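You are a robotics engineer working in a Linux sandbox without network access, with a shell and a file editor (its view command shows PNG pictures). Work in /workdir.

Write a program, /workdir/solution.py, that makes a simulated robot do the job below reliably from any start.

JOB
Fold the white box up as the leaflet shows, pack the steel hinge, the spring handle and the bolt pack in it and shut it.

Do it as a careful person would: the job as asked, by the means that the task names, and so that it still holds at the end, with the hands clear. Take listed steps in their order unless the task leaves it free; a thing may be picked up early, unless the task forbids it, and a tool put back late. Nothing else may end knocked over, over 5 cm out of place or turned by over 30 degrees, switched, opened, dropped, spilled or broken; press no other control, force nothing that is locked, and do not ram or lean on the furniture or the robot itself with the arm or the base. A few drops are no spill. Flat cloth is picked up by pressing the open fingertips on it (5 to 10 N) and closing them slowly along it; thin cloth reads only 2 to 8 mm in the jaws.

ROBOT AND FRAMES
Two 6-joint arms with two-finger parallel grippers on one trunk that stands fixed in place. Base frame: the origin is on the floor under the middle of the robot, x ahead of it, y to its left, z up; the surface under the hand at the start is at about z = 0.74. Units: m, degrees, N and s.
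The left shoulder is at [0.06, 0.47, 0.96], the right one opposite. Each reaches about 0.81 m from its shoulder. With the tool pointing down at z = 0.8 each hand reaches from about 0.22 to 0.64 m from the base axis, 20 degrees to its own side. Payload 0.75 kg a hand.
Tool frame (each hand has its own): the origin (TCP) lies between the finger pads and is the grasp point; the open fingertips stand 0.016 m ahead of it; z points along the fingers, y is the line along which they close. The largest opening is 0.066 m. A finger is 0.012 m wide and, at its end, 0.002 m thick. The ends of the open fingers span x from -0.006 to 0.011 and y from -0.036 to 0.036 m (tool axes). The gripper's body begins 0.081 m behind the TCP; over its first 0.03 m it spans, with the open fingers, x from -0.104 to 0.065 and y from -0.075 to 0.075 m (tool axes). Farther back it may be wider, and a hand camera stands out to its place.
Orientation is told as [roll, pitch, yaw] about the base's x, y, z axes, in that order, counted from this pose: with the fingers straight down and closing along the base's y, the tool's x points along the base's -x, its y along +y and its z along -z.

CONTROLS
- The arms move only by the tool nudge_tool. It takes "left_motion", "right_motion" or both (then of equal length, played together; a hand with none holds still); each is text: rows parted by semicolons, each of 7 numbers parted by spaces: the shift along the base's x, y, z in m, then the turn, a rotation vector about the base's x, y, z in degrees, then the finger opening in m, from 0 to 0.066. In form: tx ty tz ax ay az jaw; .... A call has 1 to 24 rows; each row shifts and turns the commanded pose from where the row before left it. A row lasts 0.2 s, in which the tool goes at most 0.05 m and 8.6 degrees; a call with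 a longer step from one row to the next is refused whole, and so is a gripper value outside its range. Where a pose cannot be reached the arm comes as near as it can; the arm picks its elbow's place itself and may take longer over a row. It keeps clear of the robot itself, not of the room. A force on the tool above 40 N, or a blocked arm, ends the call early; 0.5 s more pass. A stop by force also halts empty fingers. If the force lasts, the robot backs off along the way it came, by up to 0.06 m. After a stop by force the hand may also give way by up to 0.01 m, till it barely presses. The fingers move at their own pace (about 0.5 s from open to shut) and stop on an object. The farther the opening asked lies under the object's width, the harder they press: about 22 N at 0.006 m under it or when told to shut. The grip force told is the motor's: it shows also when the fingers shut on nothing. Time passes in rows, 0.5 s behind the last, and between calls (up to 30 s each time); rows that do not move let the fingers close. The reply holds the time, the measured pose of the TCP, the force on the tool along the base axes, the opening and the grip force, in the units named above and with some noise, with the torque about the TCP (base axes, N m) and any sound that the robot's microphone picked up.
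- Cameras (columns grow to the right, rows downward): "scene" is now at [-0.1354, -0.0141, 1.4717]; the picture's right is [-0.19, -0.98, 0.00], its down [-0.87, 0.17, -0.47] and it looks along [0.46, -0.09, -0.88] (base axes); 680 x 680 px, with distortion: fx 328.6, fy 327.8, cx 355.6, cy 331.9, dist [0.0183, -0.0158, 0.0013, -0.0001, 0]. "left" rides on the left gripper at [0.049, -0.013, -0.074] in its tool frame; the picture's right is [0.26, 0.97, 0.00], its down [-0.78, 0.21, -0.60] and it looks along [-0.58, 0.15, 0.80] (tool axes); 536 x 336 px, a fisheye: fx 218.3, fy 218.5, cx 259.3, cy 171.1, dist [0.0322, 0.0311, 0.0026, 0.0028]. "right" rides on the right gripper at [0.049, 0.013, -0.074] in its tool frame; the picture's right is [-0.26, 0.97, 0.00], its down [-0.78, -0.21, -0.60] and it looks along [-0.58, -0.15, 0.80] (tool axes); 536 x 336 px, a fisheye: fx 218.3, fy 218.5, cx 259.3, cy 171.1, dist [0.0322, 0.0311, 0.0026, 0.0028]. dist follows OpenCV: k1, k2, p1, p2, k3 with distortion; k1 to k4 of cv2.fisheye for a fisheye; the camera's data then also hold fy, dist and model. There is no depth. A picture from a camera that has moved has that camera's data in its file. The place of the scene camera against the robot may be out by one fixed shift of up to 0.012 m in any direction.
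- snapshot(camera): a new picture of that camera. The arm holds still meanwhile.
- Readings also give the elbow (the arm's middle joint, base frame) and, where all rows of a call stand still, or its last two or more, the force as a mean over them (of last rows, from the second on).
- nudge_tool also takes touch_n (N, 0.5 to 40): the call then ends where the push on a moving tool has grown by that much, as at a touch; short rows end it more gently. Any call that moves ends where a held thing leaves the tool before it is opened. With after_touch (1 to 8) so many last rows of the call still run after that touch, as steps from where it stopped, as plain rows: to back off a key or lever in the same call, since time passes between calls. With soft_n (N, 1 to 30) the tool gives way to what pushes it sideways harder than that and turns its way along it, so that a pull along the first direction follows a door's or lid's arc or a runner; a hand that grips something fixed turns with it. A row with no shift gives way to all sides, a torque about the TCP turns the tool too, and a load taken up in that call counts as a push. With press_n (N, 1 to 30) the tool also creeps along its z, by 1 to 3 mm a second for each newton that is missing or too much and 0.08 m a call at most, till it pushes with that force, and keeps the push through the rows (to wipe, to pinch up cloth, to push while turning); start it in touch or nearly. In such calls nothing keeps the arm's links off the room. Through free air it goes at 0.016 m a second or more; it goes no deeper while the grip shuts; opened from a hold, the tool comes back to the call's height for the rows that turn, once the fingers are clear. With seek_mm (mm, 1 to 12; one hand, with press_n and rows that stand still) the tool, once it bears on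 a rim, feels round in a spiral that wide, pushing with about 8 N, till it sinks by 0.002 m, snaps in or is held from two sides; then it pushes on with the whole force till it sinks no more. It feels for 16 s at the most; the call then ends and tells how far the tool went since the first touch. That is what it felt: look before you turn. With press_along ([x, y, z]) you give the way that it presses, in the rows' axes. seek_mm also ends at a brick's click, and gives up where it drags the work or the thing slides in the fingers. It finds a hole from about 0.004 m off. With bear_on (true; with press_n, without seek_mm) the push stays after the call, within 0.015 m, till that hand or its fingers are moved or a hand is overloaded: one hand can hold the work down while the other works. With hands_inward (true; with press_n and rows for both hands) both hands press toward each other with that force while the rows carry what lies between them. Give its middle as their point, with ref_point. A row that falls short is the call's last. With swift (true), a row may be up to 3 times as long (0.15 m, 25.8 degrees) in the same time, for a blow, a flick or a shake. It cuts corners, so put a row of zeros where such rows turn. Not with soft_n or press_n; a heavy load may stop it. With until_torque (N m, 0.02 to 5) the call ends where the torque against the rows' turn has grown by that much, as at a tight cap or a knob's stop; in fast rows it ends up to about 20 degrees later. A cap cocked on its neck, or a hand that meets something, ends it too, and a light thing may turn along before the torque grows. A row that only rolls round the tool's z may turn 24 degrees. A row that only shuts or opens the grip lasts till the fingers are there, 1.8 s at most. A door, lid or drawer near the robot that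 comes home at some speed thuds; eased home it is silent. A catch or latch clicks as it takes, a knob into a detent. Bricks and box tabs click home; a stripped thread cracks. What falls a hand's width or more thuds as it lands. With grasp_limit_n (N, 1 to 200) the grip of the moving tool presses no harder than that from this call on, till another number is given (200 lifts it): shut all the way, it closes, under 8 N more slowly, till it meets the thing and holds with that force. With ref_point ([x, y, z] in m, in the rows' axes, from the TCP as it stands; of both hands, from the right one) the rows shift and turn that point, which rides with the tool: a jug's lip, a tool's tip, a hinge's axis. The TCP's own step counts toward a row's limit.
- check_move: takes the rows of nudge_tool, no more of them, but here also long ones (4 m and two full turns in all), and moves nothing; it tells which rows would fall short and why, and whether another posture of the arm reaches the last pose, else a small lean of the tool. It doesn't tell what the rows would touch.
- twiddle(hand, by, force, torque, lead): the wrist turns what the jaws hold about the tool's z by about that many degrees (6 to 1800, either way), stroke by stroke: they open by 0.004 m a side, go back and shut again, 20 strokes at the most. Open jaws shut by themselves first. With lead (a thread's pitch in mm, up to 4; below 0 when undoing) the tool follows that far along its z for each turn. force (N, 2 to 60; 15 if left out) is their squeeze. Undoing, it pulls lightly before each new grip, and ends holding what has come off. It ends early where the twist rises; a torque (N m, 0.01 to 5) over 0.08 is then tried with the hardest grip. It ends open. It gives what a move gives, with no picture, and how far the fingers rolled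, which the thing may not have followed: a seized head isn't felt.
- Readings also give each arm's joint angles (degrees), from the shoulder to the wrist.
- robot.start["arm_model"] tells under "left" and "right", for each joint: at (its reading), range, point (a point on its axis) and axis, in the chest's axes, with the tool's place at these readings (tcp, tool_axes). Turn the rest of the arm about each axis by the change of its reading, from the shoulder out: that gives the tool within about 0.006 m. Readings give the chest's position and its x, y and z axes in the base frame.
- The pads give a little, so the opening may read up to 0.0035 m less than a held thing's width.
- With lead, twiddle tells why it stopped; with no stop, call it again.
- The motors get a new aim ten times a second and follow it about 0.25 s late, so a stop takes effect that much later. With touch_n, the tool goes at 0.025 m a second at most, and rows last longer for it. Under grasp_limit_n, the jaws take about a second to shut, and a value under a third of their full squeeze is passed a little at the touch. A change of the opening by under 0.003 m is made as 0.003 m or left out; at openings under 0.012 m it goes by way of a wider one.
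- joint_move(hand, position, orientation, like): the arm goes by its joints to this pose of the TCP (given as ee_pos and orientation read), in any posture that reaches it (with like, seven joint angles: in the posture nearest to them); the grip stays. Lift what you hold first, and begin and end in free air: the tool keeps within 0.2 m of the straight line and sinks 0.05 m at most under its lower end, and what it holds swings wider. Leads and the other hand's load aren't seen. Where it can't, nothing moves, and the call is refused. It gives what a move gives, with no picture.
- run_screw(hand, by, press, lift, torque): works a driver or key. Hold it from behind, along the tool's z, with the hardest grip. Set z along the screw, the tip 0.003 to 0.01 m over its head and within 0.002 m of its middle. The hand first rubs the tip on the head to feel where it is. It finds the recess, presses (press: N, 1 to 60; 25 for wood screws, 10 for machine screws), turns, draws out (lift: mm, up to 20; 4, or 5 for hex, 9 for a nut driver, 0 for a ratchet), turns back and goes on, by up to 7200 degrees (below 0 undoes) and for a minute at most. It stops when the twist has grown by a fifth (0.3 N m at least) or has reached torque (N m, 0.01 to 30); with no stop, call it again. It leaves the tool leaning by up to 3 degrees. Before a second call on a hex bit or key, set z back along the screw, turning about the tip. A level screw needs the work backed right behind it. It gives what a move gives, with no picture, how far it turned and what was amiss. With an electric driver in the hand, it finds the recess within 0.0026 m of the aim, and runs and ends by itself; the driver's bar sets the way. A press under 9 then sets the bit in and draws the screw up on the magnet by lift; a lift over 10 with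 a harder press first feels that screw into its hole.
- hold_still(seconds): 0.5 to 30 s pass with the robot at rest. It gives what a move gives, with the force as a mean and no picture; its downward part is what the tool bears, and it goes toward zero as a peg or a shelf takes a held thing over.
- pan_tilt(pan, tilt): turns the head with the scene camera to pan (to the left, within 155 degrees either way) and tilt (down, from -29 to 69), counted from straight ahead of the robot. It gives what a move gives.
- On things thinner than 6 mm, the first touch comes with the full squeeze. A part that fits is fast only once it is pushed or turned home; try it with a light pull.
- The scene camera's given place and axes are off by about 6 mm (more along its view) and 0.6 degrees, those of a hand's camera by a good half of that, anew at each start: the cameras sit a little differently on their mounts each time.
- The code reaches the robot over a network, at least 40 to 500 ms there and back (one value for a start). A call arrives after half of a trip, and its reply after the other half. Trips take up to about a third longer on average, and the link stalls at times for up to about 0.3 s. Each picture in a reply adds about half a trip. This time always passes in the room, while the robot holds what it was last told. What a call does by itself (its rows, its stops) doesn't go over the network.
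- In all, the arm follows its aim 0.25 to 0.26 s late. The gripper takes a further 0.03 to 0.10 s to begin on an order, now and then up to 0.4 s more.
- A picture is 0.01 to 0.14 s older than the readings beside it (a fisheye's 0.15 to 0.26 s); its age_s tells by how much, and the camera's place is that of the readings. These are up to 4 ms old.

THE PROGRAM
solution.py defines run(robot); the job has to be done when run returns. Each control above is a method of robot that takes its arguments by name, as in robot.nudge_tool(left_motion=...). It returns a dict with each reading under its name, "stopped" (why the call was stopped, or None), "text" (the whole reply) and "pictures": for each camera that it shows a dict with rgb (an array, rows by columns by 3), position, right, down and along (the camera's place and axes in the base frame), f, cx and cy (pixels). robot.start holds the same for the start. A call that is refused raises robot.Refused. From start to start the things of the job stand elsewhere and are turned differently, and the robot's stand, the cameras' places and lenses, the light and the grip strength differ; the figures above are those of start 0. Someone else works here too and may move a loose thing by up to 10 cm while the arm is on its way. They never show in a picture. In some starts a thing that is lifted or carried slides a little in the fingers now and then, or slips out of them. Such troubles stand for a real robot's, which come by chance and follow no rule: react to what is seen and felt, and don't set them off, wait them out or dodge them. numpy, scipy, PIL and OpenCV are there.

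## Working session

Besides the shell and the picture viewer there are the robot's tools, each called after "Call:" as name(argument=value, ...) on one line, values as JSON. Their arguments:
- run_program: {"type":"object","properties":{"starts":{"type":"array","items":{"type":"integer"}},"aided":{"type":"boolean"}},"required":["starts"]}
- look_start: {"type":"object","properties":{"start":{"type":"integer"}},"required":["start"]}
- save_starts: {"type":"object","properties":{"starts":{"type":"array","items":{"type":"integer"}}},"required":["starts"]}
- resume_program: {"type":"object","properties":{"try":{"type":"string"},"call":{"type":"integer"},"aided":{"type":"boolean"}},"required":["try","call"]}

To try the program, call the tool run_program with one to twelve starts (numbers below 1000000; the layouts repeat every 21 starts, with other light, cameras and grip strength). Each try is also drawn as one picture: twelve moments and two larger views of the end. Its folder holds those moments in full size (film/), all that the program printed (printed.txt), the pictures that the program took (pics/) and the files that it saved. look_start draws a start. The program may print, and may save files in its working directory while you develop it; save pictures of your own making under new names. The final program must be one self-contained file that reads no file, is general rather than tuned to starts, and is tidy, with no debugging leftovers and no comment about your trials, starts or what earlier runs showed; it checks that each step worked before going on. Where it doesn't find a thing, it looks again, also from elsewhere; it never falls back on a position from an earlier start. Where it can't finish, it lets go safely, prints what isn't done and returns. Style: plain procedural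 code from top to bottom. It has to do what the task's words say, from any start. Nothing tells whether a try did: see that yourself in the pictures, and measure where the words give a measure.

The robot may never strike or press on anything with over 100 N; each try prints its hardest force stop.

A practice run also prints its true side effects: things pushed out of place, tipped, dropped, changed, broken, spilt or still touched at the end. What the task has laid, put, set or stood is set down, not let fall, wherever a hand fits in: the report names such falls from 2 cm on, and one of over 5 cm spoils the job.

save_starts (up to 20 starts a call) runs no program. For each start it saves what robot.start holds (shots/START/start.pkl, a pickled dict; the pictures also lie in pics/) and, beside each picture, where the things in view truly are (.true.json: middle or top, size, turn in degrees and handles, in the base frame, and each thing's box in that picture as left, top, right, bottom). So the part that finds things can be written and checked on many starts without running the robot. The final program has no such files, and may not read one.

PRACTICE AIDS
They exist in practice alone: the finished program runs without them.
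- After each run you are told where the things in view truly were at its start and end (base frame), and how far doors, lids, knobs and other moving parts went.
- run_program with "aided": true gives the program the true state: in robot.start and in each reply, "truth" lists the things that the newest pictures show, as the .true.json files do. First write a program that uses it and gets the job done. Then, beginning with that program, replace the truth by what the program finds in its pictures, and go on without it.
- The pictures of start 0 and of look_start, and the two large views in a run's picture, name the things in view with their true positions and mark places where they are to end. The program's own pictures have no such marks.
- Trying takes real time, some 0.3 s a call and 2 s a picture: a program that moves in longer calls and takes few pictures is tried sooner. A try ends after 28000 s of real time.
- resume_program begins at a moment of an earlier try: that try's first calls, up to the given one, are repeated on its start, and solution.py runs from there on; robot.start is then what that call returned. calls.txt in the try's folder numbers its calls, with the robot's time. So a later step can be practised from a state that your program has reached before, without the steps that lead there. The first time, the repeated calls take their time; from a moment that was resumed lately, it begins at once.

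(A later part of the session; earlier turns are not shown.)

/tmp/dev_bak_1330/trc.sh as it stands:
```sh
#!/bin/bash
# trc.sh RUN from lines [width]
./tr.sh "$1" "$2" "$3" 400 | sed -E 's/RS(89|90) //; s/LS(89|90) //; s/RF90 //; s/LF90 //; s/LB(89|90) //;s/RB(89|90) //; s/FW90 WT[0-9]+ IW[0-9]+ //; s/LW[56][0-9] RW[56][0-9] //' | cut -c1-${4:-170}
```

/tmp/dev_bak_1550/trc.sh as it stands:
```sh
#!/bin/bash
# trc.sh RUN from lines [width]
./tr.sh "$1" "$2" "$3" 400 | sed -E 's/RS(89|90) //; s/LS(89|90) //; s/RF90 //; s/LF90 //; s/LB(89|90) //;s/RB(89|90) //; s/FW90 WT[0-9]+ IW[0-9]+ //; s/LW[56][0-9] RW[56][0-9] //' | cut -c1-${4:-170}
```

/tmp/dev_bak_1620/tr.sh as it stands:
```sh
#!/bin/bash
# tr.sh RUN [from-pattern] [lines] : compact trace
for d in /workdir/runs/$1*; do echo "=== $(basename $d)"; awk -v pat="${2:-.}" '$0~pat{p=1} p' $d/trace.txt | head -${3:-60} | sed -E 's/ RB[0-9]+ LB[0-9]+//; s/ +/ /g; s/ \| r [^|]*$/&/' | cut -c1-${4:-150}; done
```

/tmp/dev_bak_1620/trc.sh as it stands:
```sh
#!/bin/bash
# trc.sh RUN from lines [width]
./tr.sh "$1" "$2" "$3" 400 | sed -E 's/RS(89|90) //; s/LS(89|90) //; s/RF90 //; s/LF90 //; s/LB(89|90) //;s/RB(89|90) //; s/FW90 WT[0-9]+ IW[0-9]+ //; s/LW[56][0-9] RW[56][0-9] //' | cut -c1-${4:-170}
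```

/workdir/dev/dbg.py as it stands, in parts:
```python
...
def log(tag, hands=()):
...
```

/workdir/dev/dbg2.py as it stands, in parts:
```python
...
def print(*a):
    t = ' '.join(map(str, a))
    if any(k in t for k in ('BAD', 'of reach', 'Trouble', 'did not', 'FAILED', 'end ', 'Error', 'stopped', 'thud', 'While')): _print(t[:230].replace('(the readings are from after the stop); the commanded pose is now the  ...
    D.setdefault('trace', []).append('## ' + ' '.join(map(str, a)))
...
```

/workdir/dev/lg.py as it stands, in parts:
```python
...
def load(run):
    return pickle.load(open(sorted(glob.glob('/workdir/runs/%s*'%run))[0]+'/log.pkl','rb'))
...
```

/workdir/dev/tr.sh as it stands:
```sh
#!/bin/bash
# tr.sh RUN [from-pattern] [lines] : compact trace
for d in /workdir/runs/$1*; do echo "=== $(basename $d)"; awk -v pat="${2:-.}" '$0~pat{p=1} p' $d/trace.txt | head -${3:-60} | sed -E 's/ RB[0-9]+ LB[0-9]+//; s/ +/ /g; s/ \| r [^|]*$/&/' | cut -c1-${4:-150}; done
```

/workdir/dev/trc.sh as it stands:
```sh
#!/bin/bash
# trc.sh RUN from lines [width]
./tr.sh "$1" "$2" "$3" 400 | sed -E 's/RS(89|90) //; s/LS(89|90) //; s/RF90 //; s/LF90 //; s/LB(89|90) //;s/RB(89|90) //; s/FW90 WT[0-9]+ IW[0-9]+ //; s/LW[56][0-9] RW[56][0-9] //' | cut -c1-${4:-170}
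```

Call:
resume_program(try="086_start1020", call=388, aided=true)

```text
start 1020: the program ran to its end; ended at 1030 s after 83 calls; force stops 0; side effects: none; picture: runs/097_start1020/film.png
truly, at the start (base frame, m): white box middle [0.296, -0.248, 0.741], turned 126.0 degrees; steel hinge middle [0.484, 0.035, 0.749], turned -138.0 degrees; white box inside top [0.295, -0.249, 0.743], turned 126.0 degrees; spring handle middle [0.564, 0.015, 0.752], turned -126.0 degrees; bolt pack middle [0.594, -0.097, 0.75], turned -150.0 degrees; white box right front ear middle [0.316, -0.093, 0.741], turned to -0.0 degrees (shut 90.0, open 0.0); white box inner wall middle [0.432, -0.149, 0.741], turned to -0.0 degrees (shut 90.0, open 0.0); white box wall top middle [0.408, -0.167, 0.741], turned to -0.0 degrees (shut 90.0, open 0.0); white box front wall middle [0.384, -0.184, 0.741], turned to -0.0 degrees (shut 90.0, open 0.0); white box right side middle [0.229, -0.156, 0.741], turned to -0.0 degrees (shut 90.0, open 0.0); leaflet middle [0.553, -0.49, 0.873], turned -137.0 degrees; white box left side middle [0.363, -0.339, 0.741], turned to -0.0 degrees (shut 90.0, open 0.0); white box left front ear middle [0.449, -0.276, 0.741], turned to -0.0 degrees (shut 90.0, open 0.0); white box left back ear middle [0.276, -0.403, 0.741], turned to 0.0 degrees (shut 90.0, open 0.0); white box back wall middle [0.208, -0.312, 0.741], turned to -0.0 degrees (shut 90.0, open 0.0); white box right back ear middle [0.143, -0.22, 0.741], turned to 0.0 degrees (shut 90.0, open 0.0)
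truly, at the end (base frame, m): white box middle [0.393, 0.03, 0.741], turned 154.0 degrees; steel hinge middle [0.428, 0.031, 0.752], turned -115.0 degrees; white box inside top [0.392, 0.029, 0.743], turned 154.0 degrees; spring handle middle [0.375, -0.004, 0.755], turned -25.0 degrees; bolt pack middle [0.375, 0.056, 0.753], turned -114.0 degrees; white box lid flap middle [0.279, -0.209, 0.85], turned to 71.4 degrees (shut 90.0, open 0.0); white box left lid wing middle [0.392, -0.185, 0.81], turned to 60.9 degrees (shut 90.0, open 0.0); white box right front ear middle [0.375, 0.126, 0.768], turned to 89.6 degrees (shut 90.0, open 0.0); white box wall top middle [0.427, 0.101, 0.795], turned to 83.1 degrees (shut 90.0, open 0.0); white box lid middle [0.306, -0.15, 0.793], turned to 9.3 degrees (shut 90.0, open 0.0); leaflet middle [0.553, -0.49, 0.873], turned -137.0 degrees; white box right side middle [0.315, 0.068, 0.768], turned to 89.5 degrees (shut 90.0, open 0.0); white box front wall middle [0.428, 0.104, 0.768], turned to 89.5 degrees (shut 90.0, open 0.0); white box inner wall middle [0.425, 0.098, 0.769], turned to 96.1 degrees (shut 90.0, open 0.0); white box right lid wing middle [0.225, -0.106, 0.81], turned to 59.1 degrees (shut 90.0, open 0.0); white box right back ear middle [0.307, -0.016, 0.768], turned to 89.7 degrees (shut 90.0, open 0.0)
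truly, parts that move: white box right front ear turns from 90 (shut) to 0 (open) degrees: -0 at the start, -0 to 101.4 on the way, 89.6 at the end; white box inner wall turns from 90 (shut) to 0 (open) degrees: -0 at the start, -0 to 110.1 on the way, 96.1 at the end; white box wall top turns from 90 (shut) to 0 (open) degrees: -0 at the start, -0 to 102.1 on the way, 83.1 at the end; white box front wall turns from 90 (shut) to 0 (open) degrees: -0 at the start, -0 to 90.5 on the way, 89.5 at the end; white box right side turns from 90 (shut) to 0 (open) degrees: -0 at the start, -0 to 90.5 on the way, 89.5 at the end; white box left side turns from 90 (shut) to 0 (open) degrees: -0 at the start, -0 to 90.2 on the way, 89.3 at the end; white box left front ear turns from 90 (shut) to 0 (open) degrees: -0 at the start, -0 to 97.6 on the way, 89.6 at the end; white box left back ear turns from 90 (shut) to 0 (open) degrees: 0 at the start, -0.9 to 149.9 on the way, 88.7 at the end
end 471 s299 n257 a64 RS90 LS89 RF90 LF90 RB90 LB89 FW90 WT83 IW96 BW18 LID9 LW61 RW59 FL71 click, click
```

```bash
cd /workdir/dev; ./trc.sh 097 '== plant' 75 150 | sed -E 's/RB[0-9]+ LB[0-9]+ //; s/ FL[0-9]+//'
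```

```text
=== 097_start1020
## == plant 388
## 389 look s -0,-0,0 BW~20 LID~12 | s290 n270 a73 LID10
390 s290 n270 a73 BW22 LID10 | r -221,-236,117 e -1,1,-4 F -5,6,0 j66 L8
393 s290 n270 a73 BW22 LID10 | r -209,-245,12 e -2,2,-4 F -5,5,2 j48 L7
394 s290 n270 a73 BW22 LID10 | r -208,-245,1 e -1,1,-15 F -6,7,4 j48 L7
395 s290 n270 a73 BW22 LID10 | r -206,-245,1 e 0,1,-15 F -3,5,4 j23 L8
396 s290 n270 a73 BW22 LID10 | r -207,-244,19 e -0,2,-17 F 5,-6,-6 j23 L8
398 s290 n270 a73 BW22 LID10 | r -208,-243,20 e -2,3,-7 F 4,-3,-5 j23 L7
399 s290 n270 a73 BW22 LID10 | r -208,-244,26 e -1,2,-7 F 3,-3,-5 j23 L8
400 s293 n259 a66 BW22 LID10 | r -205,-126,31 e 0,1,-2 F 5,-5,-4 j23 L8
401 s295 n257 a65 BW20 LID10 | r -206,-125,13 e -1,1,-3 F 1,-0,1 j23 L8
402 s296 n257 a65 TILT2 BW17 LID10 | r -206,-125,0 e -1,1,-16 F -1,1,6 j23 L8
403 s296 n257 a65 TILT2 BW17 LID10 | r -207,-126,0 e -2,0,-16 F -2,-0,8 j33 L8
404 s296 n257 a64 BW18 LID10 | r -211,-119,120 e -0,1,-15 F -0,1,-4 j33 L8
406 s296 n257 a64 BW18 LID10 | r -413,-28,245 e 1,1,5 F 2,-3,1 j66 L9
## 406 carry spring handle right (0, (12, 12)) to 161,475 was off -0,0
## == pack 406
## 407 look s 0,-1,0 BW~24 LID~0 | s296 n257 a64 BW18 LID10
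410 s296 n257 a64 BW18 LID10 | l 214,203,224 e -1,-1,3 F 1,5,-0 j66 L-1
412 s296 n257 a64 BW18 LID10 | r -415,-101,238 e -0,0,-2 F 0,1,2 j66 L10
414 s296 n257 a64 BW18 LID10 | l -43,-39,261 e -0,0,1 F 4,8,-2 j66 L-12
417 s296 n257 a64 BW18 LID10 | l 214,201,228 e -1,-3,8 F -1,-4,1 j66 L-1
418 s296 n257 a64 BW18 LID10 | r -202,-171,120 e -3,1,-1 F -6,3,-0 j66 L-0
421 s296 n257 a64 BW18 LID10 | r -195,-163,12 e -1,1,-2 F 2,-1,2 j48 L0
422 s296 n257 a64 BW18 LID10 | r -196,-163,-1 e -1,1,-15 F 2,-2,2 j48 L0
423 s296 n257 a64 BW18 LID10 | r -199,-166,-1 e -4,-2,-15 F -0,-2,8 j22 L-0
424 s296 n257 a64 BW18 LID10 | r -198,-162,17 e -4,2,-17 F -1,1,-5 j22 L-1
426 s296 n257 a64 BW18 LID10 | r -197,-192,89 e -3,0,-4 F 0,-0,-5 j22 L-1
427 s296 n257 a64 BW18 LID10 | r -150,-190,89 e -3,2,-6 F -8,4,-2 j22 L-1
428 s296 n257 a64 BW18 LID10 | r -35,5,88 e -1,1,-6 F -12,2,-1 j22 L-1
429 s296 n257 a64 BW18 LID10 | r -37,4,11 e -3,1,-6 F 2,-1,0 j22 L-0
430 s296 n257 a64 BW18 LID10 | r -36,5,1 e -2,1,-16 F -1,-0,6 j22 L-0
431 s299 n257 a64 BW18 LID9 | r -37,5,1 e -2,1,-16 F -2,-0,6 j32 L-0
432 s299 n257 a64 BW18 LID9 | r -37,5,119 e -3,1,-18 F -1,0,-3 j32 L-1
434 s299 n257 a64 BW18 LID9 | r -414,-100,243 e 1,1,3 F 3,-3,2 j66 L11
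## 434 carry spring handle right (0, (0, 0)) to 263,268 was off -0,-1
## 435 look s -0,-1,0 BW~24 LID~0 | s299 n257 a64 BW18 LID9
436 s299 n257 a64 BW18 LID9 | r -136,-250,114 e -0,2,-5 F -6,3,-0 j66 L13
439 s299 n257 a64 BW18 LID9 | r -116,-265,11 e -1,3,-5 F -7,5,3 j42 L13
440 s299 n257 a64 BW18 LID9 | r -114,-266,6 e 1,1,-10 F -5,5,4 j42 L13
441 s299 n257 a64 BW18 LID9 | r -114,-268,6 e 0,-1,-10 F -8,5,5 j17 L13
442 s299 n257 a64 BW18 LID9 | r -117,-265,19 e -2,2,-18 F 6,-5,-6 j17 L12
444 s299 n257 a64 BW18 LID9 | r -118,-264,84 e -3,3,-11 F -0,-1,-7 j17 L12
445 s299 n257 a64 BW18 LID9 | r -118,-264,99 e -3,3,-11 F -0,-0,-8 j17 L12
446 s299 n257 a64 BW18 LID9 | r 24,-28,100 e -4,7,-10 F -13,3,-4 j17 L15
447 s299 n257 a64 BW18 LID9 | r 23,-31,10 e -4,4,-10 F -3,1,2 j17 L15
448 s299 n257 a64 BW18 LID9 | r 23,-31,10 e -4,4,-10 F -5,1,3 j17 L15
449 s299 n257 a64 BW18 LID9 | r 23,-31,10 e -4,4,-10 F -5,1,0 j27 L15
450 s299 n257 a64 BW18 LID9 | r 15,-33,129 e -2,2,-9 F 4,-2,-2 j27 L15
452 s299 n257 a64 BW18 LID9 | r -419,-101,245 e -1,-1,4 F 2,-1,3 j66 L11
## 452 carry steel hinge right (0, (16, 16)) to 330,282 was off -5,-3
454 s299 n257 a64 BW18 LID9 | r -52,-249,104 e -0,1,-7 F -6,4,0 j66 L27
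457 s299 n257 a64 BW18 LID9 | r -9,-275,11 e -3,1,-7 F -11,7,1 j66 L26
458 s299 n257 a64 BW18 LID9 | r -7,-276,4 e -1,0,-14 F -10,4,4 j66 L26
459 s299 n257 a64 BW18 LID9 | r -6,-275,4 e -1,1,-14 F -6,4,3 j39 L26
460 s299 n257 a64 BW18 LID9 | r -7,-275,20 e -1,1,-19 F 12,-7,-5 j39 L26
462 s299 n257 a64 BW18 LID9 | r -8,-273,88 e -2,3,-13 F -1,0,-4 j39 L25
463 s299 n257 a64 BW18 LID9 | r -9,-273,100 e -3,3,-13 F 1,-1,-4 j39 L25
464 s299 n257 a64 BW18 LID9 | r 23,30,100 e -5,3,-12 F 4,0,-3 j39 L23
465 s299 n257 a64 BW18 LID9 | r 24,27,13 e -5,0,-7 F -1,1,1 j39 L23
466 s299 n257 a64 BW18 LID9 | r 25,27,8 e -3,-0,-12 F -5,0,4 j39 L24
467 s299 n257 a64 BW18 LID9 | r 23,27,5 e -5,0,-16 F -8,-0,2 j50 L23
468 s299 n257 a64 BW18 LID9 | r 8,29,123 e -4,2,-14 F 1,1,-4 j50 L23
470 s299 n257 a64 BW18 LID9 | r -418,-100,244 e 0,0,4 F 2,-3,2 j66 L11
## 470 carry bolt pack right (0, (32, 24)) to 309,223 was off -2,-5
## end 471 s299 n257 a64 BW18 LID9 click, click
```

```bash
cd /workdir/dev; cat > t41.py <<'E'
import pickle,glob,re,numpy as np
n=0
for d in sorted(glob.glob('/workdir/runs/07[028]_*')+glob.glob('/workdir/runs/08[16]_*')):
    try: L=pickle.load(open(d+'/log.pkl','rb'))
    except Exception: continue
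    n+=1
    tr=open(d+'/trace.txt').read()
    carries=[(int(a),b) for a,b in re.findall(r'## +(\d+) carry (\w+ \w+)',tr)]
    for a,b in zip(L,L[1:]):
        for name in ('spring handle','steel hinge','bolt pack','white box','leaflet'):
            if name in a['T'] and name in b['T']:
                j=np.linalg.norm(np.subtract(a['T'][name]['centre'][:2],b['T'][name]['centre'][:2]))
                if name=='white box':
                    if j>0.02 and b['step'] in ('first_survey','clear_the_way','second_survey','crease_wings','crease_flap','pack','raise_back_wall'): print(d[14:],name,'%.0f'%(1000*j),a['n'],b['n'],a['step'],b['step'])
                elif j>0.02 and not any(nm==name and a['n']-2<=c<=b['n']+1 for c,nm in carries) and b['step'] not in ('tuck_wings','tuck_flap','press_lid'):
                    print(d[14:],name,'%.0f'%(1000*j),a['n'],b['n'],a['step'],b['step'])
    for m in re.finditer(r'## +(\d+) carry (\w+ \w+).*was off (-?\d+),(-?\d+)',tr):
        if np.hypot(int(m[3]),int(m[4]))>40: print(d[14:],'   carry off',m[1],m[2],m[3],m[4])
print(n)
E
python3 t41.py
```

```text
070_start133 bolt pack 57 55 69 clear_the_way clear_the_way
070_start133 spring handle 84 404 418 pack pack
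070_start133 white box 94 404 418 pack pack
070_start180 bolt pack 26 55 69 clear_the_way clear_the_way
070_start87    carry off 368 bolt pack 310 -127
072_start120    carry off 63 steel hinge -69 -113
072_start133    carry off 63 steel hinge -123 146
072_start209    carry off 415 bolt pack 321 -178
072_start51    carry off 374 steel hinge 151 200
072_start98 spring handle 29 426 434 pack pack
072_start98 white box 23 426 434 pack pack
072_start98 spring handle 34 436 443 pack pack
072_start98 white box 28 436 443 pack pack
072_start98    carry off 69 steel hinge -126 -118
072_start98    carry off 86 steel hinge -116 -105
072_start98    carry off 406 steel hinge 115 143
078_start231    carry off 45 spring handle -35 265
078_start253    carry off 368 spring handle 241 192
078_start253    carry off 379 spring handle 232 257
078_start367    carry off 45 spring handle -28 301
078_start389    carry off 410 steel hinge 157 198
078_start411    carry off 454 spring handle 119 -298
078_start76 spring handle 94 438 453 pack pack
078_start76 steel hinge 152 438 453 pack pack
078_start76 white box 256 438 453 pack pack
078_start76 leaflet 75 461 471 pack pack
081_start553    carry off 51 spring handle 26 66
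081_start553    carry off 68 steel hinge -40 221
081_start553    carry off 387 steel hinge 121 -284
081_start576    carry off 51 spring handle -34 40
081_start646    carry off 337 spring handle 315 240
081_start646    carry off 354 spring handle 313 234
081_start727    carry off 388 bolt pack 196 -224
081_start753    carry off 338 spring handle 232 147
086_start1069    carry off 69 steel hinge -187 134
086_start840    carry off 366 steel hinge 118 -302
086_start953    carry off 51 steel hinge -68 -122
086_start998    carry off 69 steel hinge -115 -175
55
```

```bash
cd /workdir/dev; ./mk2.py -f; awk 'length>120' ../solution.py; python3 -m pyflakes ../solution.py 2>&1 | head; python3 -c "
for s in (1618,1641,1664,1687,1710,1733,1756,1779,1802,1825,1847): print(s,s%21,end='; ')"
```

```text
python3.13: No module named pyflakes
1618 1; 1641 3; 1664 5; 1687 7; 1710 9; 1733 11; 1756 13; 1779 15; 1802 17; 1825 19; 1847 20; 
```

Call:
run_program(starts=[1399,1618,1641,1664,1687,1710,1733,1756,1779,1802,1825,1847])

```text
start 1399: the program ran to its end; ended at 1117 s after 451 calls; force stops 0; side effects: none; picture: runs/098_start1399/film.png
truly, at the start (base frame, m): white box middle [0.306, -0.181, 0.741], turned 146.0 degrees; steel hinge middle [0.471, 0.1, 0.749], turned -127.0 degrees; white box inside top [0.306, -0.183, 0.743], turned 146.0 degrees; spring handle middle [0.54, -0.042, 0.752], turned -137.0 degrees; bolt pack middle [0.58, -0.179, 0.75], turned -117.0 degrees; white box left side middle [0.4, -0.244, 0.741], turned to -0.0 degrees (shut 90.0, open 0.0); white box left back ear middle [0.34, -0.334, 0.741], turned to 0.0 degrees (shut 90.0, open 0.0); white box inner wall middle [0.4, -0.042, 0.741], turned to -0.0 degrees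 (shut 90.0, open 0.0); white box right front ear middle [0.272, -0.029, 0.741], turned to -0.0 degrees (shut 90.0, open 0.0); leaflet middle [0.605, -0.413, 0.873], turned -136.0 degrees; white box wall top middle [0.383, -0.067, 0.741], turned to -0.0 degrees (shut 90.0, open 0.0); white box left front ear middle [0.46, -0.155, 0.741], turned to -0.0 degrees (shut 90.0, open 0.0); white box front wall middle [0.367, -0.091, 0.741], turned to -0.0 degrees (shut 90.0, open 0.0); white box back wall middle [0.246, -0.271, 0.741], turned to -0.0 degrees (shut 90.0, open 0.0); white box left lid wing middle [0.272, -0.417, 0.741], turned to 0.0 degrees (shut 90.0, open 0.0); white box right side middle [0.212, -0.118, 0.741], turned to -0.0 degrees (shut 90.0, open 0.0)
truly, at the end (base frame, m): white box middle [0.413, 0.025, 0.741], turned 165.0 degrees; steel hinge middle [0.452, 0.039, 0.752], turned 74.0 degrees; bolt pack middle [0.389, 0.052, 0.753], turned -105.0 degrees; white box wall top middle [0.433, 0.101, 0.795], turned to 81.8 degrees (shut 90.0, open 0.0); white box front wall middle [0.434, 0.104, 0.768], turned to 89.5 degrees (shut 90.0, open 0.0); white box inner wall middle [0.432, 0.097, 0.769], turned to 97.4 degrees (shut 90.0, open 0.0); white box right lid wing middle [0.332, 0.045, 0.774], turned to 87.9 degrees (shut 90.0, open 0.0); white box right side middle [0.329, 0.048, 0.768], turned to 89.2 degrees (shut 90.0, open 0.0); leaflet middle [0.605, -0.413, 0.873], turned -136.0 degrees; white box lid middle [0.411, 0.02, 0.794], turned to 90.7 degrees (shut 90.0, open 0.0); white box back wall middle [0.391, -0.054, 0.768], turned to 89.6 degrees (shut 90.0, open 0.0); white box left side middle [0.496, 0.002, 0.768], turned to 89.2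 degrees (shut 90.0, open 0.0)
truly, parts that move: white box left side turns from 90 (shut) to 0 (open) degrees: -0 at the start, -0 to 137.9 on the way, 89.2 at the end; white box left back ear turns from 90 (shut) to 0 (open) degrees: 0 at the start, -6.6 to 152.1 on the way, 90.6 at the end; white box inner wall turns from 90 (shut) to 0 (open) degrees: -0 at the start, -0 to 110.2 on the way, 97.4 at the end; white box right front ear turns from 90 (shut) to 0 (open) degrees: -0 at the start, -10.8 to 136.8 on the way, 89.6 at the end; white box wall top turns from 90 (shut) to 0 (open) degrees: -0 at the start, -0 to 102 on the way, 81.8 at the end; white box left front ear turns from 90 (shut) to 0 (open) degrees: -0 at the start, -6.6 to 146.3 on the way, 89.6 at the end; white box front wall turns from 90 (shut) to 0 (open) degrees: -0 at the start, -0.1 to 90.6 on the way, 89.5 at the end; white box back wall turns from 90 (shut) to 0 (open) degrees: -0 at the start, -0.7 to 90.5 on the way, 89.6 at the end
The box is folded, packed and shut.

start 1618: the program ran to its end; ended at 1143 s after 442 calls; force stops 0; side effects: none; picture: runs/098_start1618/film.png
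truly, at the start (base frame, m): white box middle [0.393, -0.219, 0.741], turned 132.0 degrees; steel hinge middle [0.417, 0.062, 0.749], turned -133.0 degrees; white box inside top [0.392, -0.22, 0.743], turned 132.0 degrees; spring handle middle [0.554, -0.001, 0.752], turned -154.0 degrees; bolt pack middle [0.638, -0.125, 0.75], turned -98.0 degrees; white box back wall middle [0.313, -0.291, 0.741], turned to -0.0 degrees (shut 90.0, open 0.0); white box left back ear middle [0.388, -0.375, 0.741], turned to 0.0 degrees (shut 90.0, open 0.0); white box left side middle [0.469, -0.304, 0.741], turned to -0.0 degrees (shut 90.0, open 0.0); white box right back ear middle [0.238, -0.206, 0.741], turned to 0.0 degrees (shut 90.0, open 0.0); white box lid middle [0.236, -0.36, 0.741], turned to 0.0 degrees (shut 90.0, open 0.0); white box right side middle [0.318, -0.135, 0.741], turned to -0.0 degrees (shut 90.0, open 0.0); white box left lid wing middle [0.302, -0.438, 0.741], turned to 0.0 degrees (shut 90.0, open 0.0); white box front wall middle [0.474, -0.147, 0.741], turned to -0.0 degrees (shut 90.0, open 0.0); white box left front ear middle [0.549, -0.232, 0.741], turned to -0.0 degrees (shut 90.0, open 0.0); leaflet middle [0.561, -0.478, 0.873], turned -138.0 degrees; white box right lid wing middle [0.165, -0.286, 0.741], turned to 0.0 degrees (shut 90.0, open 0.0)
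truly, at the end (base frame, m): steel hinge middle [0.441, 0.049, 0.752], turned -103.0 degrees; bolt pack middle [0.375, 0.051, 0.753], turned -96.0 degrees; white box right front ear middle [0.362, 0.117, 0.768], turned to 89.6 degrees (shut 90.0, open 0.0); white box wall top middle [0.418, 0.103, 0.795], turned to 82.0 degrees (shut 90.0, open 0.0); white box front wall middle [0.419, 0.107, 0.768], turned to 89.5 degrees (shut 90.0, open 0.0); white box inner wall middle [0.417, 0.1, 0.769], turned to 97.1 degrees (shut 90.0, open 0.0); leaflet middle [0.561, -0.478, 0.873], turned -138.0 degrees; white box right lid wing middle [0.319, 0.044, 0.773], turned to 87.9 degrees (shut 90.0, open 0.0); white box right side middle [0.315, 0.047, 0.768], turned to 89.3 degrees (shut 90.0, open 0.0); white box lid middle [0.398, 0.022, 0.794], turned to 90.6 degrees (shut 90.0, open 0.0); white box left side middle [0.484, 0.007, 0.768], turned to 89.3 degrees (shut 90.0, open 0.0); white box back wall middle [0.38, -0.052, 0.768], turned to 89.8 degrees (shut 90.0, open 0.0)
truly, parts that move: white box back wall turns from 90 (shut) to 0 (open) degrees: -0 at the start, -0.8 to 90.5 on the way, 89.8 at the end; white box left back ear turns from 90 (shut) to 0 (open) degrees: 0 at the start, -5.5 to 150.4 on the way, 90.6 at the end; white box left side turns from 90 (shut) to 0 (open) degrees: -0 at the start, -0 to 137.3 on the way, 89.3 at the end; white box right back ear turns from 90 (shut) to 0 (open) degrees: 0 at the start, -13.4 to 152 on the way, 90.1 at the end; white box lid turns from 90 (shut) to 0 (open) degrees: 0 at the start, -0.6 to 90.6 on the way, 90.6 at the end; white box right side turns from 90 (shut) to 0 (open) degrees: -0 at the start,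 -6.8 to 141.1 on the way, 89.3 at the end; white box left lid wing turns from 90 (shut) to 0 (open) degrees: 0 at the start, -0.7 to 110.9 on the way, 86.1 at the end; white box front wall turns from 90 (shut) to 0 (open) degrees: -0 at the start, -0 to 90.6 on the way, 89.5 at the end
The box is folded, packed and shut.

start 1641: the program ran to its end; ended at 1019 s after 443 calls; force stops 0; side effects: none; picture: runs/098_start1641/film.png
truly, at the start (base frame, m): white box middle [0.341, -0.291, 0.741], turned 134.0 degrees; steel hinge middle [0.477, 0.04, 0.749], turned -159.0 degrees; white box inside top [0.34, -0.292, 0.743], turned 134.0 degrees; spring handle middle [0.52, -0.04, 0.752], turned -131.0 degrees; bolt pack middle [0.642, -0.121, 0.75], turned -121.0 degrees; white box back wall middle [0.263, -0.366, 0.741], turned to -0.0 degrees (shut 90.0, open 0.0); white box left side middle [0.42, -0.373, 0.741], turned to -0.0 degrees (shut 90.0, open 0.0); white box right side middle [0.263, -0.209, 0.741], turned to -0.0 degrees (shut 90.0, open 0.0); white box left back ear middle [0.342, -0.447, 0.741], turned to 0.0 degrees (shut 90.0, open 0.0); white box right back ear middle [0.185, -0.284, 0.741], turned to 0.0 degrees (shut 90.0, open 0.0); white box front wall middle [0.419, -0.216, 0.741], turned to -0.0 degrees (shut 90.0, open 0.0); white box wall top middle [0.441, -0.195, 0.741], turned to -0.0 degrees (shut 90.0, open 0.0); white box lid middle [0.189, -0.437, 0.741], turned to 0.0 degrees (shut 90.0, open 0.0); white box left front ear middle [0.497, -0.298, 0.741], turned to -0.0 degrees (shut 90.0, open 0.0); white box right front ear middle [0.341, -0.135, 0.741], turned to -0.0 degrees (shut 90.0, open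 0.0); leaflet middle [0.585, -0.447, 0.873], turned -141.0 degrees
truly, at the end (base frame, m): white box middle [0.396, 0.019, 0.741], turned 165.0 degrees; steel hinge middle [0.437, 0.038, 0.752], turned 75.0 degrees; white box wall top middle [0.416, 0.095, 0.795], turned to 82.3 degrees (shut 90.0, open 0.0); white box front wall middle [0.417, 0.098, 0.768], turned to 89.5 degrees (shut 90.0, open 0.0); white box inner wall middle [0.415, 0.091, 0.769], turned to 96.8 degrees (shut 90.0, open 0.0); leaflet middle [0.585, -0.447, 0.873], turned -141.0 degrees; white box right lid wing middle [0.315, 0.039, 0.775], turned to 87.9 degrees (shut 90.0, open 0.0); white box right side middle [0.312, 0.042, 0.768], turned to 89.2 degrees (shut 90.0, open 0.0); white box lid middle [0.394, 0.014, 0.795], turned to 90.1 degrees (shut 90.0, open 0.0); white box back wall middle [0.374, -0.06, 0.768], turned to 89.6 degrees (shut 90.0, open 0.0); white box left side middle [0.479, -0.004, 0.768], turned to 89.2 degrees (shut 90.0, open 0.0)
truly, parts that move: white box back wall turns from 90 (shut) to 0 (open) degrees: -0 at the start, -1.2 to 90.5 on the way, 89.6 at the end; white box left side turns from 90 (shut) to 0 (open) degrees: -0 at the start, -0 to 139 on the way, 89.2 at the end; white box right side turns from 90 (shut) to 0 (open) degrees: -0 at the start, -6.2 to 139.4 on the way, 89.2 at the end; white box left back ear turns from 90 (shut) to 0 (open) degrees: 0 at the start, -9 to 150 on the way, 89.8 at the end; white box right back ear turns from 90 (shut) to 0 (open) degrees: 0 at the start, -9.7 to 152.1 on the way, 90.1 at the end; white box front wall turns from 90 (shut) to 0 (open) degrees: -0 at the start, -0.1 to 90.6 on the way, 89.5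 at the end; white box wall top turns from 90 (shut) to 0 (open) degrees: -0 at the start, -0 to 101.6 on the way, 82.3 at the end; white box lid turns from 90 (shut) to 0 (open) degrees: 0 at the start, -0.6 to 90.1 on the way, 90.1 at the end
The box is folded, packed and shut.

start 1664: the program ran to its end; ended at 944 s after 457 calls; force stops 1, the hardest at 40 N; side effects: none; picture: runs/098_start1664/film.png
truly, at the start (base frame, m): white box middle [0.398, -0.147, 0.742], turned 136.0 degrees; steel hinge middle [0.549, 0.127, 0.749], turned -122.0 degrees; white box inside top [0.397, -0.148, 0.743], turned 136.0 degrees; spring handle middle [0.584, 0.012, 0.752], turned -151.0 degrees; bolt pack middle [0.63, -0.174, 0.75], turned -111.0 degrees; white box right front ear middle [0.392, 0.009, 0.742], turned to -0.0 degrees (shut 90.0, open 0.0); white box right side middle [0.317, -0.068, 0.742], turned to -0.0 degrees (shut 90.0, open 0.0); white box back wall middle [0.322, -0.225, 0.741], turned to 0.0 degrees (shut 90.0, open 0.0); white box left back ear middle [0.404, -0.303, 0.741], turned to 0.0 degrees (shut 90.0, open 0.0); white box lid middle [0.251, -0.298, 0.741], turned to 0.0 degrees (shut 90.0, open 0.0); white box left lid wing middle [0.322, -0.372, 0.741], turned to 0.0 degrees (shut 90.0, open 0.0); white box right back ear middle [0.242, -0.145, 0.741], turned to 0.0 degrees (shut 90.0, open 0.0); white box left side middle [0.479, -0.226, 0.742], turned to 0.0 degrees (shut 90.0, open 0.0); white box right lid wing middle [0.175, -0.229, 0.741], turned to 0.0 degrees (shut 90.0, open 0.0); white box front wall middle [0.474, -0.07, 0.742], turned to -0.0 degrees (shut 90.0, open 0.0); white box wall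 top middle [0.495, -0.048, 0.742], turned to -0.0 degrees (shut 90.0, open 0.0)
truly, at the end (base frame, m): white box middle [0.404, 0.032, 0.741], turned 166.0 degrees; steel hinge middle [0.444, 0.05, 0.752], turned 75.0 degrees; white box inside top [0.403, 0.03, 0.743], turned 166.0 degrees; spring handle middle [0.396, -0.004, 0.755], turned -14.0 degrees; bolt pack middle [0.38, 0.056, 0.753], turned -104.0 degrees; leaflet middle [0.504, -0.495, 0.873], turned -136.0 degrees; white box wall top middle [0.423, 0.108, 0.795], turned to 83.8 degrees (shut 90.0, open 0.0); white box front wall middle [0.424, 0.111, 0.768], turned to 89.5 degrees (shut 90.0, open 0.0); white box inner wall middle [0.422, 0.104, 0.769], turned to 95.4 degrees (shut 90.0, open 0.0); white box right lid wing middle [0.323, 0.051, 0.773], turned to 88.0 degrees (shut 90.0, open 0.0); white box right side middle [0.32, 0.053, 0.768], turned to 89.6 degrees (shut 90.0, open 0.0); white box lid middle [0.403, 0.027, 0.794], turned to 90.0 degrees (shut 90.0, open 0.0); white box left side middle [0.488, 0.01, 0.768], turned to 89.4 degrees (shut 90.0, open 0.0); white box back wall middle [0.384, -0.047, 0.768], turned to 90.4 degrees (shut 90.0, open 0.0); white box left back ear middle [0.44, -0.058, 0.768], turned to 90.0 degrees (shut 90.0, open 0.0)
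truly, parts that move: white box right front ear turns from 90 (shut) to 0 (open) degrees: -0 at the start, -17.3 to 138 on the way, 89.6 at the end; white box right side turns from 90 (shut) to 0 (open) degrees: -0 at the start, -3.1 to 142.5 on the way, 89.6 at the end; white box back wall turns from 90 (shut) to 0 (open) degrees: 0 at the start, -0.6 to 90.5 on the way, 90.4 at the end; white box left back ear turns from 90 (shut) to 0 (open) degrees: 0 at the start, -5.6 to 150.1 on the way, 90 at the end; white box lid turns from 90 (shut) to 0 (open) degrees: 0 at the start, -0.6 to 90 on the way, 90 at the end; white box left lid wing turns from 90 (shut) to 0 (open) degrees: 0 at the start, -0.2 to 111.3 on the way, 88 at the end; white box right back ear turns from 90 (shut) to 0 (open) degrees: 0 at the start, -17.2 to 152.8 on the way, 90.2 at the end; white box left side turns from 90 (shut) to 0 (open) degrees: 0 at the start, 0 to 137.4 on the way, 89.4 at the end
Trouble in clear_the_way: stopped in row 7 (left hand): the force on the tool passed its limit at 40 N (the readings are from after the stop); the commanded pose is now the measured one
It did not yet work to clear the way.
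It did not yet work to raise the near side.
The box is folded, packed and shut.

start 1687: the program ran to its end; ended at 938 s after 438 calls; force stops 0; side effects: none; picture: runs/098_start1687/film.png
truly, at the start (base frame, m): white box middle [0.355, -0.2, 0.741], turned 151.0 degrees; steel hinge middle [0.473, 0.044, 0.749], turned -139.0 degrees; white box inside top [0.354, -0.202, 0.743], turned 151.0 degrees; spring handle middle [0.558, 0.019, 0.752], turned -135.0 degrees; bolt pack middle [0.608, -0.07, 0.75], turned -155.0 degrees; white box right side middle [0.256, -0.145, 0.741], turned to -0.0 degrees (shut 90.0, open 0.0); white box right front ear middle [0.309, -0.052, 0.741], turned to -0.0 degrees (shut 90.0, open 0.0); white box front wall middle [0.408, -0.106, 0.741], turned to -0.0 degrees (shut 90.0, open 0.0); white box right back ear middle [0.204, -0.239, 0.741], turned to 0.0 degrees (shut 90.0, open 0.0); white box back wall middle [0.303, -0.295, 0.741], turned to -0.0 degrees (shut 90.0, open 0.0); white box inner wall middle [0.437, -0.054, 0.741], turned to -0.0 degrees (shut 90.0, open 0.0); white box wall top middle [0.422, -0.08, 0.741], turned to -0.0 degrees (shut 90.0, open 0.0); white box left side middle [0.454, -0.256, 0.741], turned to -0.0 degrees (shut 90.0, open 0.0); white box left front ear middle [0.506, -0.162, 0.741], turned to -0.0 degrees (shut 90.0, open 0.0); white box left back ear middle [0.402, -0.349, 0.741], turned to 0.0 degrees (shut 90.0, open 0.0); white box lid middle [0.252, -0.385, 0.741], turned to 0.0 degrees (shut 90.0, open 0.0)
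truly, at the end (base frame, m): white box middle [0.401, 0.022, 0.741], turned 166.0 degrees; white box inside top [0.401, 0.02, 0.743], turned 166.0 degrees; bolt pack middle [0.378, 0.05, 0.753], turned -104.0 degrees; white box right front ear middle [0.364, 0.112, 0.768], turned to 89.6 degrees (shut 90.0, open 0.0); white box wall top middle [0.42, 0.098, 0.795], turned to 83.0 degrees (shut 90.0, open 0.0); leaflet middle [0.556, -0.468, 0.873], turned -142.0 degrees; white box front wall middle [0.421, 0.101, 0.768], turned to 89.5 degrees (shut 90.0, open 0.0); white box inner wall middle [0.419, 0.095, 0.769], turned to 96.1 degrees (shut 90.0, open 0.0); white box right lid wing middle [0.321, 0.041, 0.774], turned to 87.9 degrees (shut 90.0, open 0.0); white box right side middle [0.317, 0.043, 0.768], turned to 89.2 degrees (shut 90.0, open 0.0); white box left front ear middle [0.476, 0.084, 0.768], turned to 89.6 degrees (shut 90.0, open 0.0); white box lid middle [0.4, 0.017, 0.794], turned to 89.9 degrees (shut 90.0, open 0.0); white box right back ear middle [0.327, -0.04, 0.768], turned to 90.2 degrees (shut 90.0, open 0.0); white box back wall middle [0.382, -0.057, 0.768], turned to 90.2 degrees (shut 90.0, open 0.0); white box left back ear middle [0.438, -0.067, 0.768], turned to 90.5 degrees (shut 90.0, open 0.0); white box left side middle [0.486, 0.001, 0.768], turned to 89.2 degrees (shut 90.0, open 0.0)
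truly, parts that move: white box right side turns from 90 (shut) to 0 (open) degrees: -0 at the start, -5.6 to 141.4 on the way, 89.2 at the end; white box right front ear turns from 90 (shut) to 0 (open) degrees: -0 at the start, -13.9 to 138 on the way, 89.6 at the end; white box front wall turns from 90 (shut) to 0 (open) degrees: -0 at the start, -0 to 91.3 on the way, 89.5 at the end; white box right back ear turns from 90 (shut) to 0 (open) degrees: 0 at the start, -13.9 to 151 on the way, 90.2 at the end; white box back wall turns from 90 (shut) to 0 (open) degrees: -0 at the start, -0.4 to 90.5 on the way, 90.2 at the end; white box inner wall turns from 90 (shut) to 0 (open) degrees: -0 at the start, -0 to 110.9 on the way, 96.1 at the end; white box wall top turns from 90 (shut) to 0 (open) degrees: -0 at the start, -0 to 102 on the way, 83 at the end; white box left side turns from 90 (shut) to 0 (open) degrees: -0 at the start, -0 to 137.9 on the way, 89.2 at the end
The box is folded, packed and shut.

start 1710: the program ran to its end; ended at 937 s after 439 calls; force stops 0; side effects: none; picture: runs/098_start1710/film.png
truly, at the start (base frame, m): white box middle [0.313, -0.263, 0.741], turned 102.0 degrees; steel hinge middle [0.38, 0.017, 0.749], turned -171.0 degrees; white box inside top [0.311, -0.264, 0.743], turned 102.0 degrees; spring handle middle [0.527, 0.024, 0.752], turned -106.0 degrees; bolt pack middle [0.591, -0.184, 0.75], turned -148.0 degrees; white box left side middle [0.336, -0.374, 0.741], turned to -0.0 degrees (shut 90.0, open 0.0); white box left front ear middle [0.441, -0.352, 0.741], turned to -0.0 degrees (shut 90.0, open 0.0); white box front wall middle [0.419, -0.241, 0.741], turned to -0.0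 degrees (shut 90.0, open 0.0); white box left back ear middle [0.23, -0.396, 0.741], turned to 0.0 degrees (shut 90.0, open 0.0); white box back wall middle [0.207, -0.286, 0.741], turned to -0.0 degrees (shut 90.0, open 0.0); white box wall top middle [0.448, -0.235, 0.741], turned to -0.0 degrees (shut 90.0, open 0.0); white box inner wall middle [0.477, -0.229, 0.741], turned to -0.0 degrees (shut 90.0, open 0.0); white box right side middle [0.289, -0.153, 0.741], turned to -0.0 degrees (shut 90.0, open 0.0); white box right front ear middle [0.395, -0.131, 0.741], turned to -0.0 degrees (shut 90.0, open 0.0); leaflet middle [0.511, -0.546, 0.873], turned -132.0 degrees; white box right back ear middle [0.184, -0.175, 0.741], turned to 0.0 degrees (shut 90.0, open 0.0)
truly, at the end (base frame, m): white box middle [0.405, 0.023, 0.741], turned 170.0 degrees; steel hinge middle [0.373, 0.043, 0.752], turned -101.0 degrees; bolt pack middle [0.432, 0.039, 0.753], turned -100.0 degrees; white box right front ear middle [0.362, 0.11, 0.768], turned to 89.6 degrees (shut 90.0, open 0.0); white box wall top middle [0.419, 0.1, 0.795], turned to 84.7 degrees (shut 90.0, open 0.0); leaflet middle [0.511, -0.546, 0.873], turned -132.0 degrees; white box front wall middle [0.42, 0.103, 0.768], turned to 89.5 degrees (shut 90.0, open 0.0); white box inner wall middle [0.418, 0.096, 0.769], turned to 94.5 degrees (shut 90.0, open 0.0); white box right lid wing middle [0.323, 0.036, 0.773], turned to 88.0 degrees (shut 90.0, open 0.0); white box right side middle [0.32, 0.038, 0.768], turned to 89.3 degrees (shut 90.0, open 0.0); white box lid middle [0.404, 0.018, 0.794], turned to 90.3 degrees (shut 90.0, open 0.0); white box back wall middle [0.391, -0.057, 0.768], turned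 to 90.3 degrees (shut 90.0, open 0.0); white box left side middle [0.491, 0.007, 0.768], turned to 89.3 degrees (shut 90.0, open 0.0)
truly, parts that move: white box left side turns from 90 (shut) to 0 (open) degrees: -0 at the start, -0 to 138.9 on the way, 89.3 at the end; white box left front ear turns from 90 (shut) to 0 (open) degrees: -0 at the start, -8.9 to 146.4 on the way, 89.6 at the end; white box front wall turns from 90 (shut) to 0 (open) degrees: -0 at the start, -0 to 90.6 on the way, 89.5 at the end; white box left back ear turns from 90 (shut) to 0 (open) degrees: 0 at the start, -8.8 to 150.5 on the way, 90 at the end; white box back wall turns from 90 (shut) to 0 (open) degrees: -0 at the start, -1.5 to 90.5 on the way, 90.3 at the end; white box wall top turns from 90 (shut) to 0 (open) degrees: -0 at the start, -0 to 103 on the way, 84.7 at the end; white box inner wall turns from 90 (shut) to 0 (open) degrees: -0 at the start, -0 to 100.3 on the way, 94.5 at the end; white box right side turns from 90 (shut) to 0 (open) degrees: -0 at the start, -7.2 to 140.2 on the way, 89.3 at the end
The box is folded, packed and shut.

start 1733: the program ran to its end; ended at 1033 s after 473 calls; force stops 0; side effects: none; picture: runs/098_start1733/film.png
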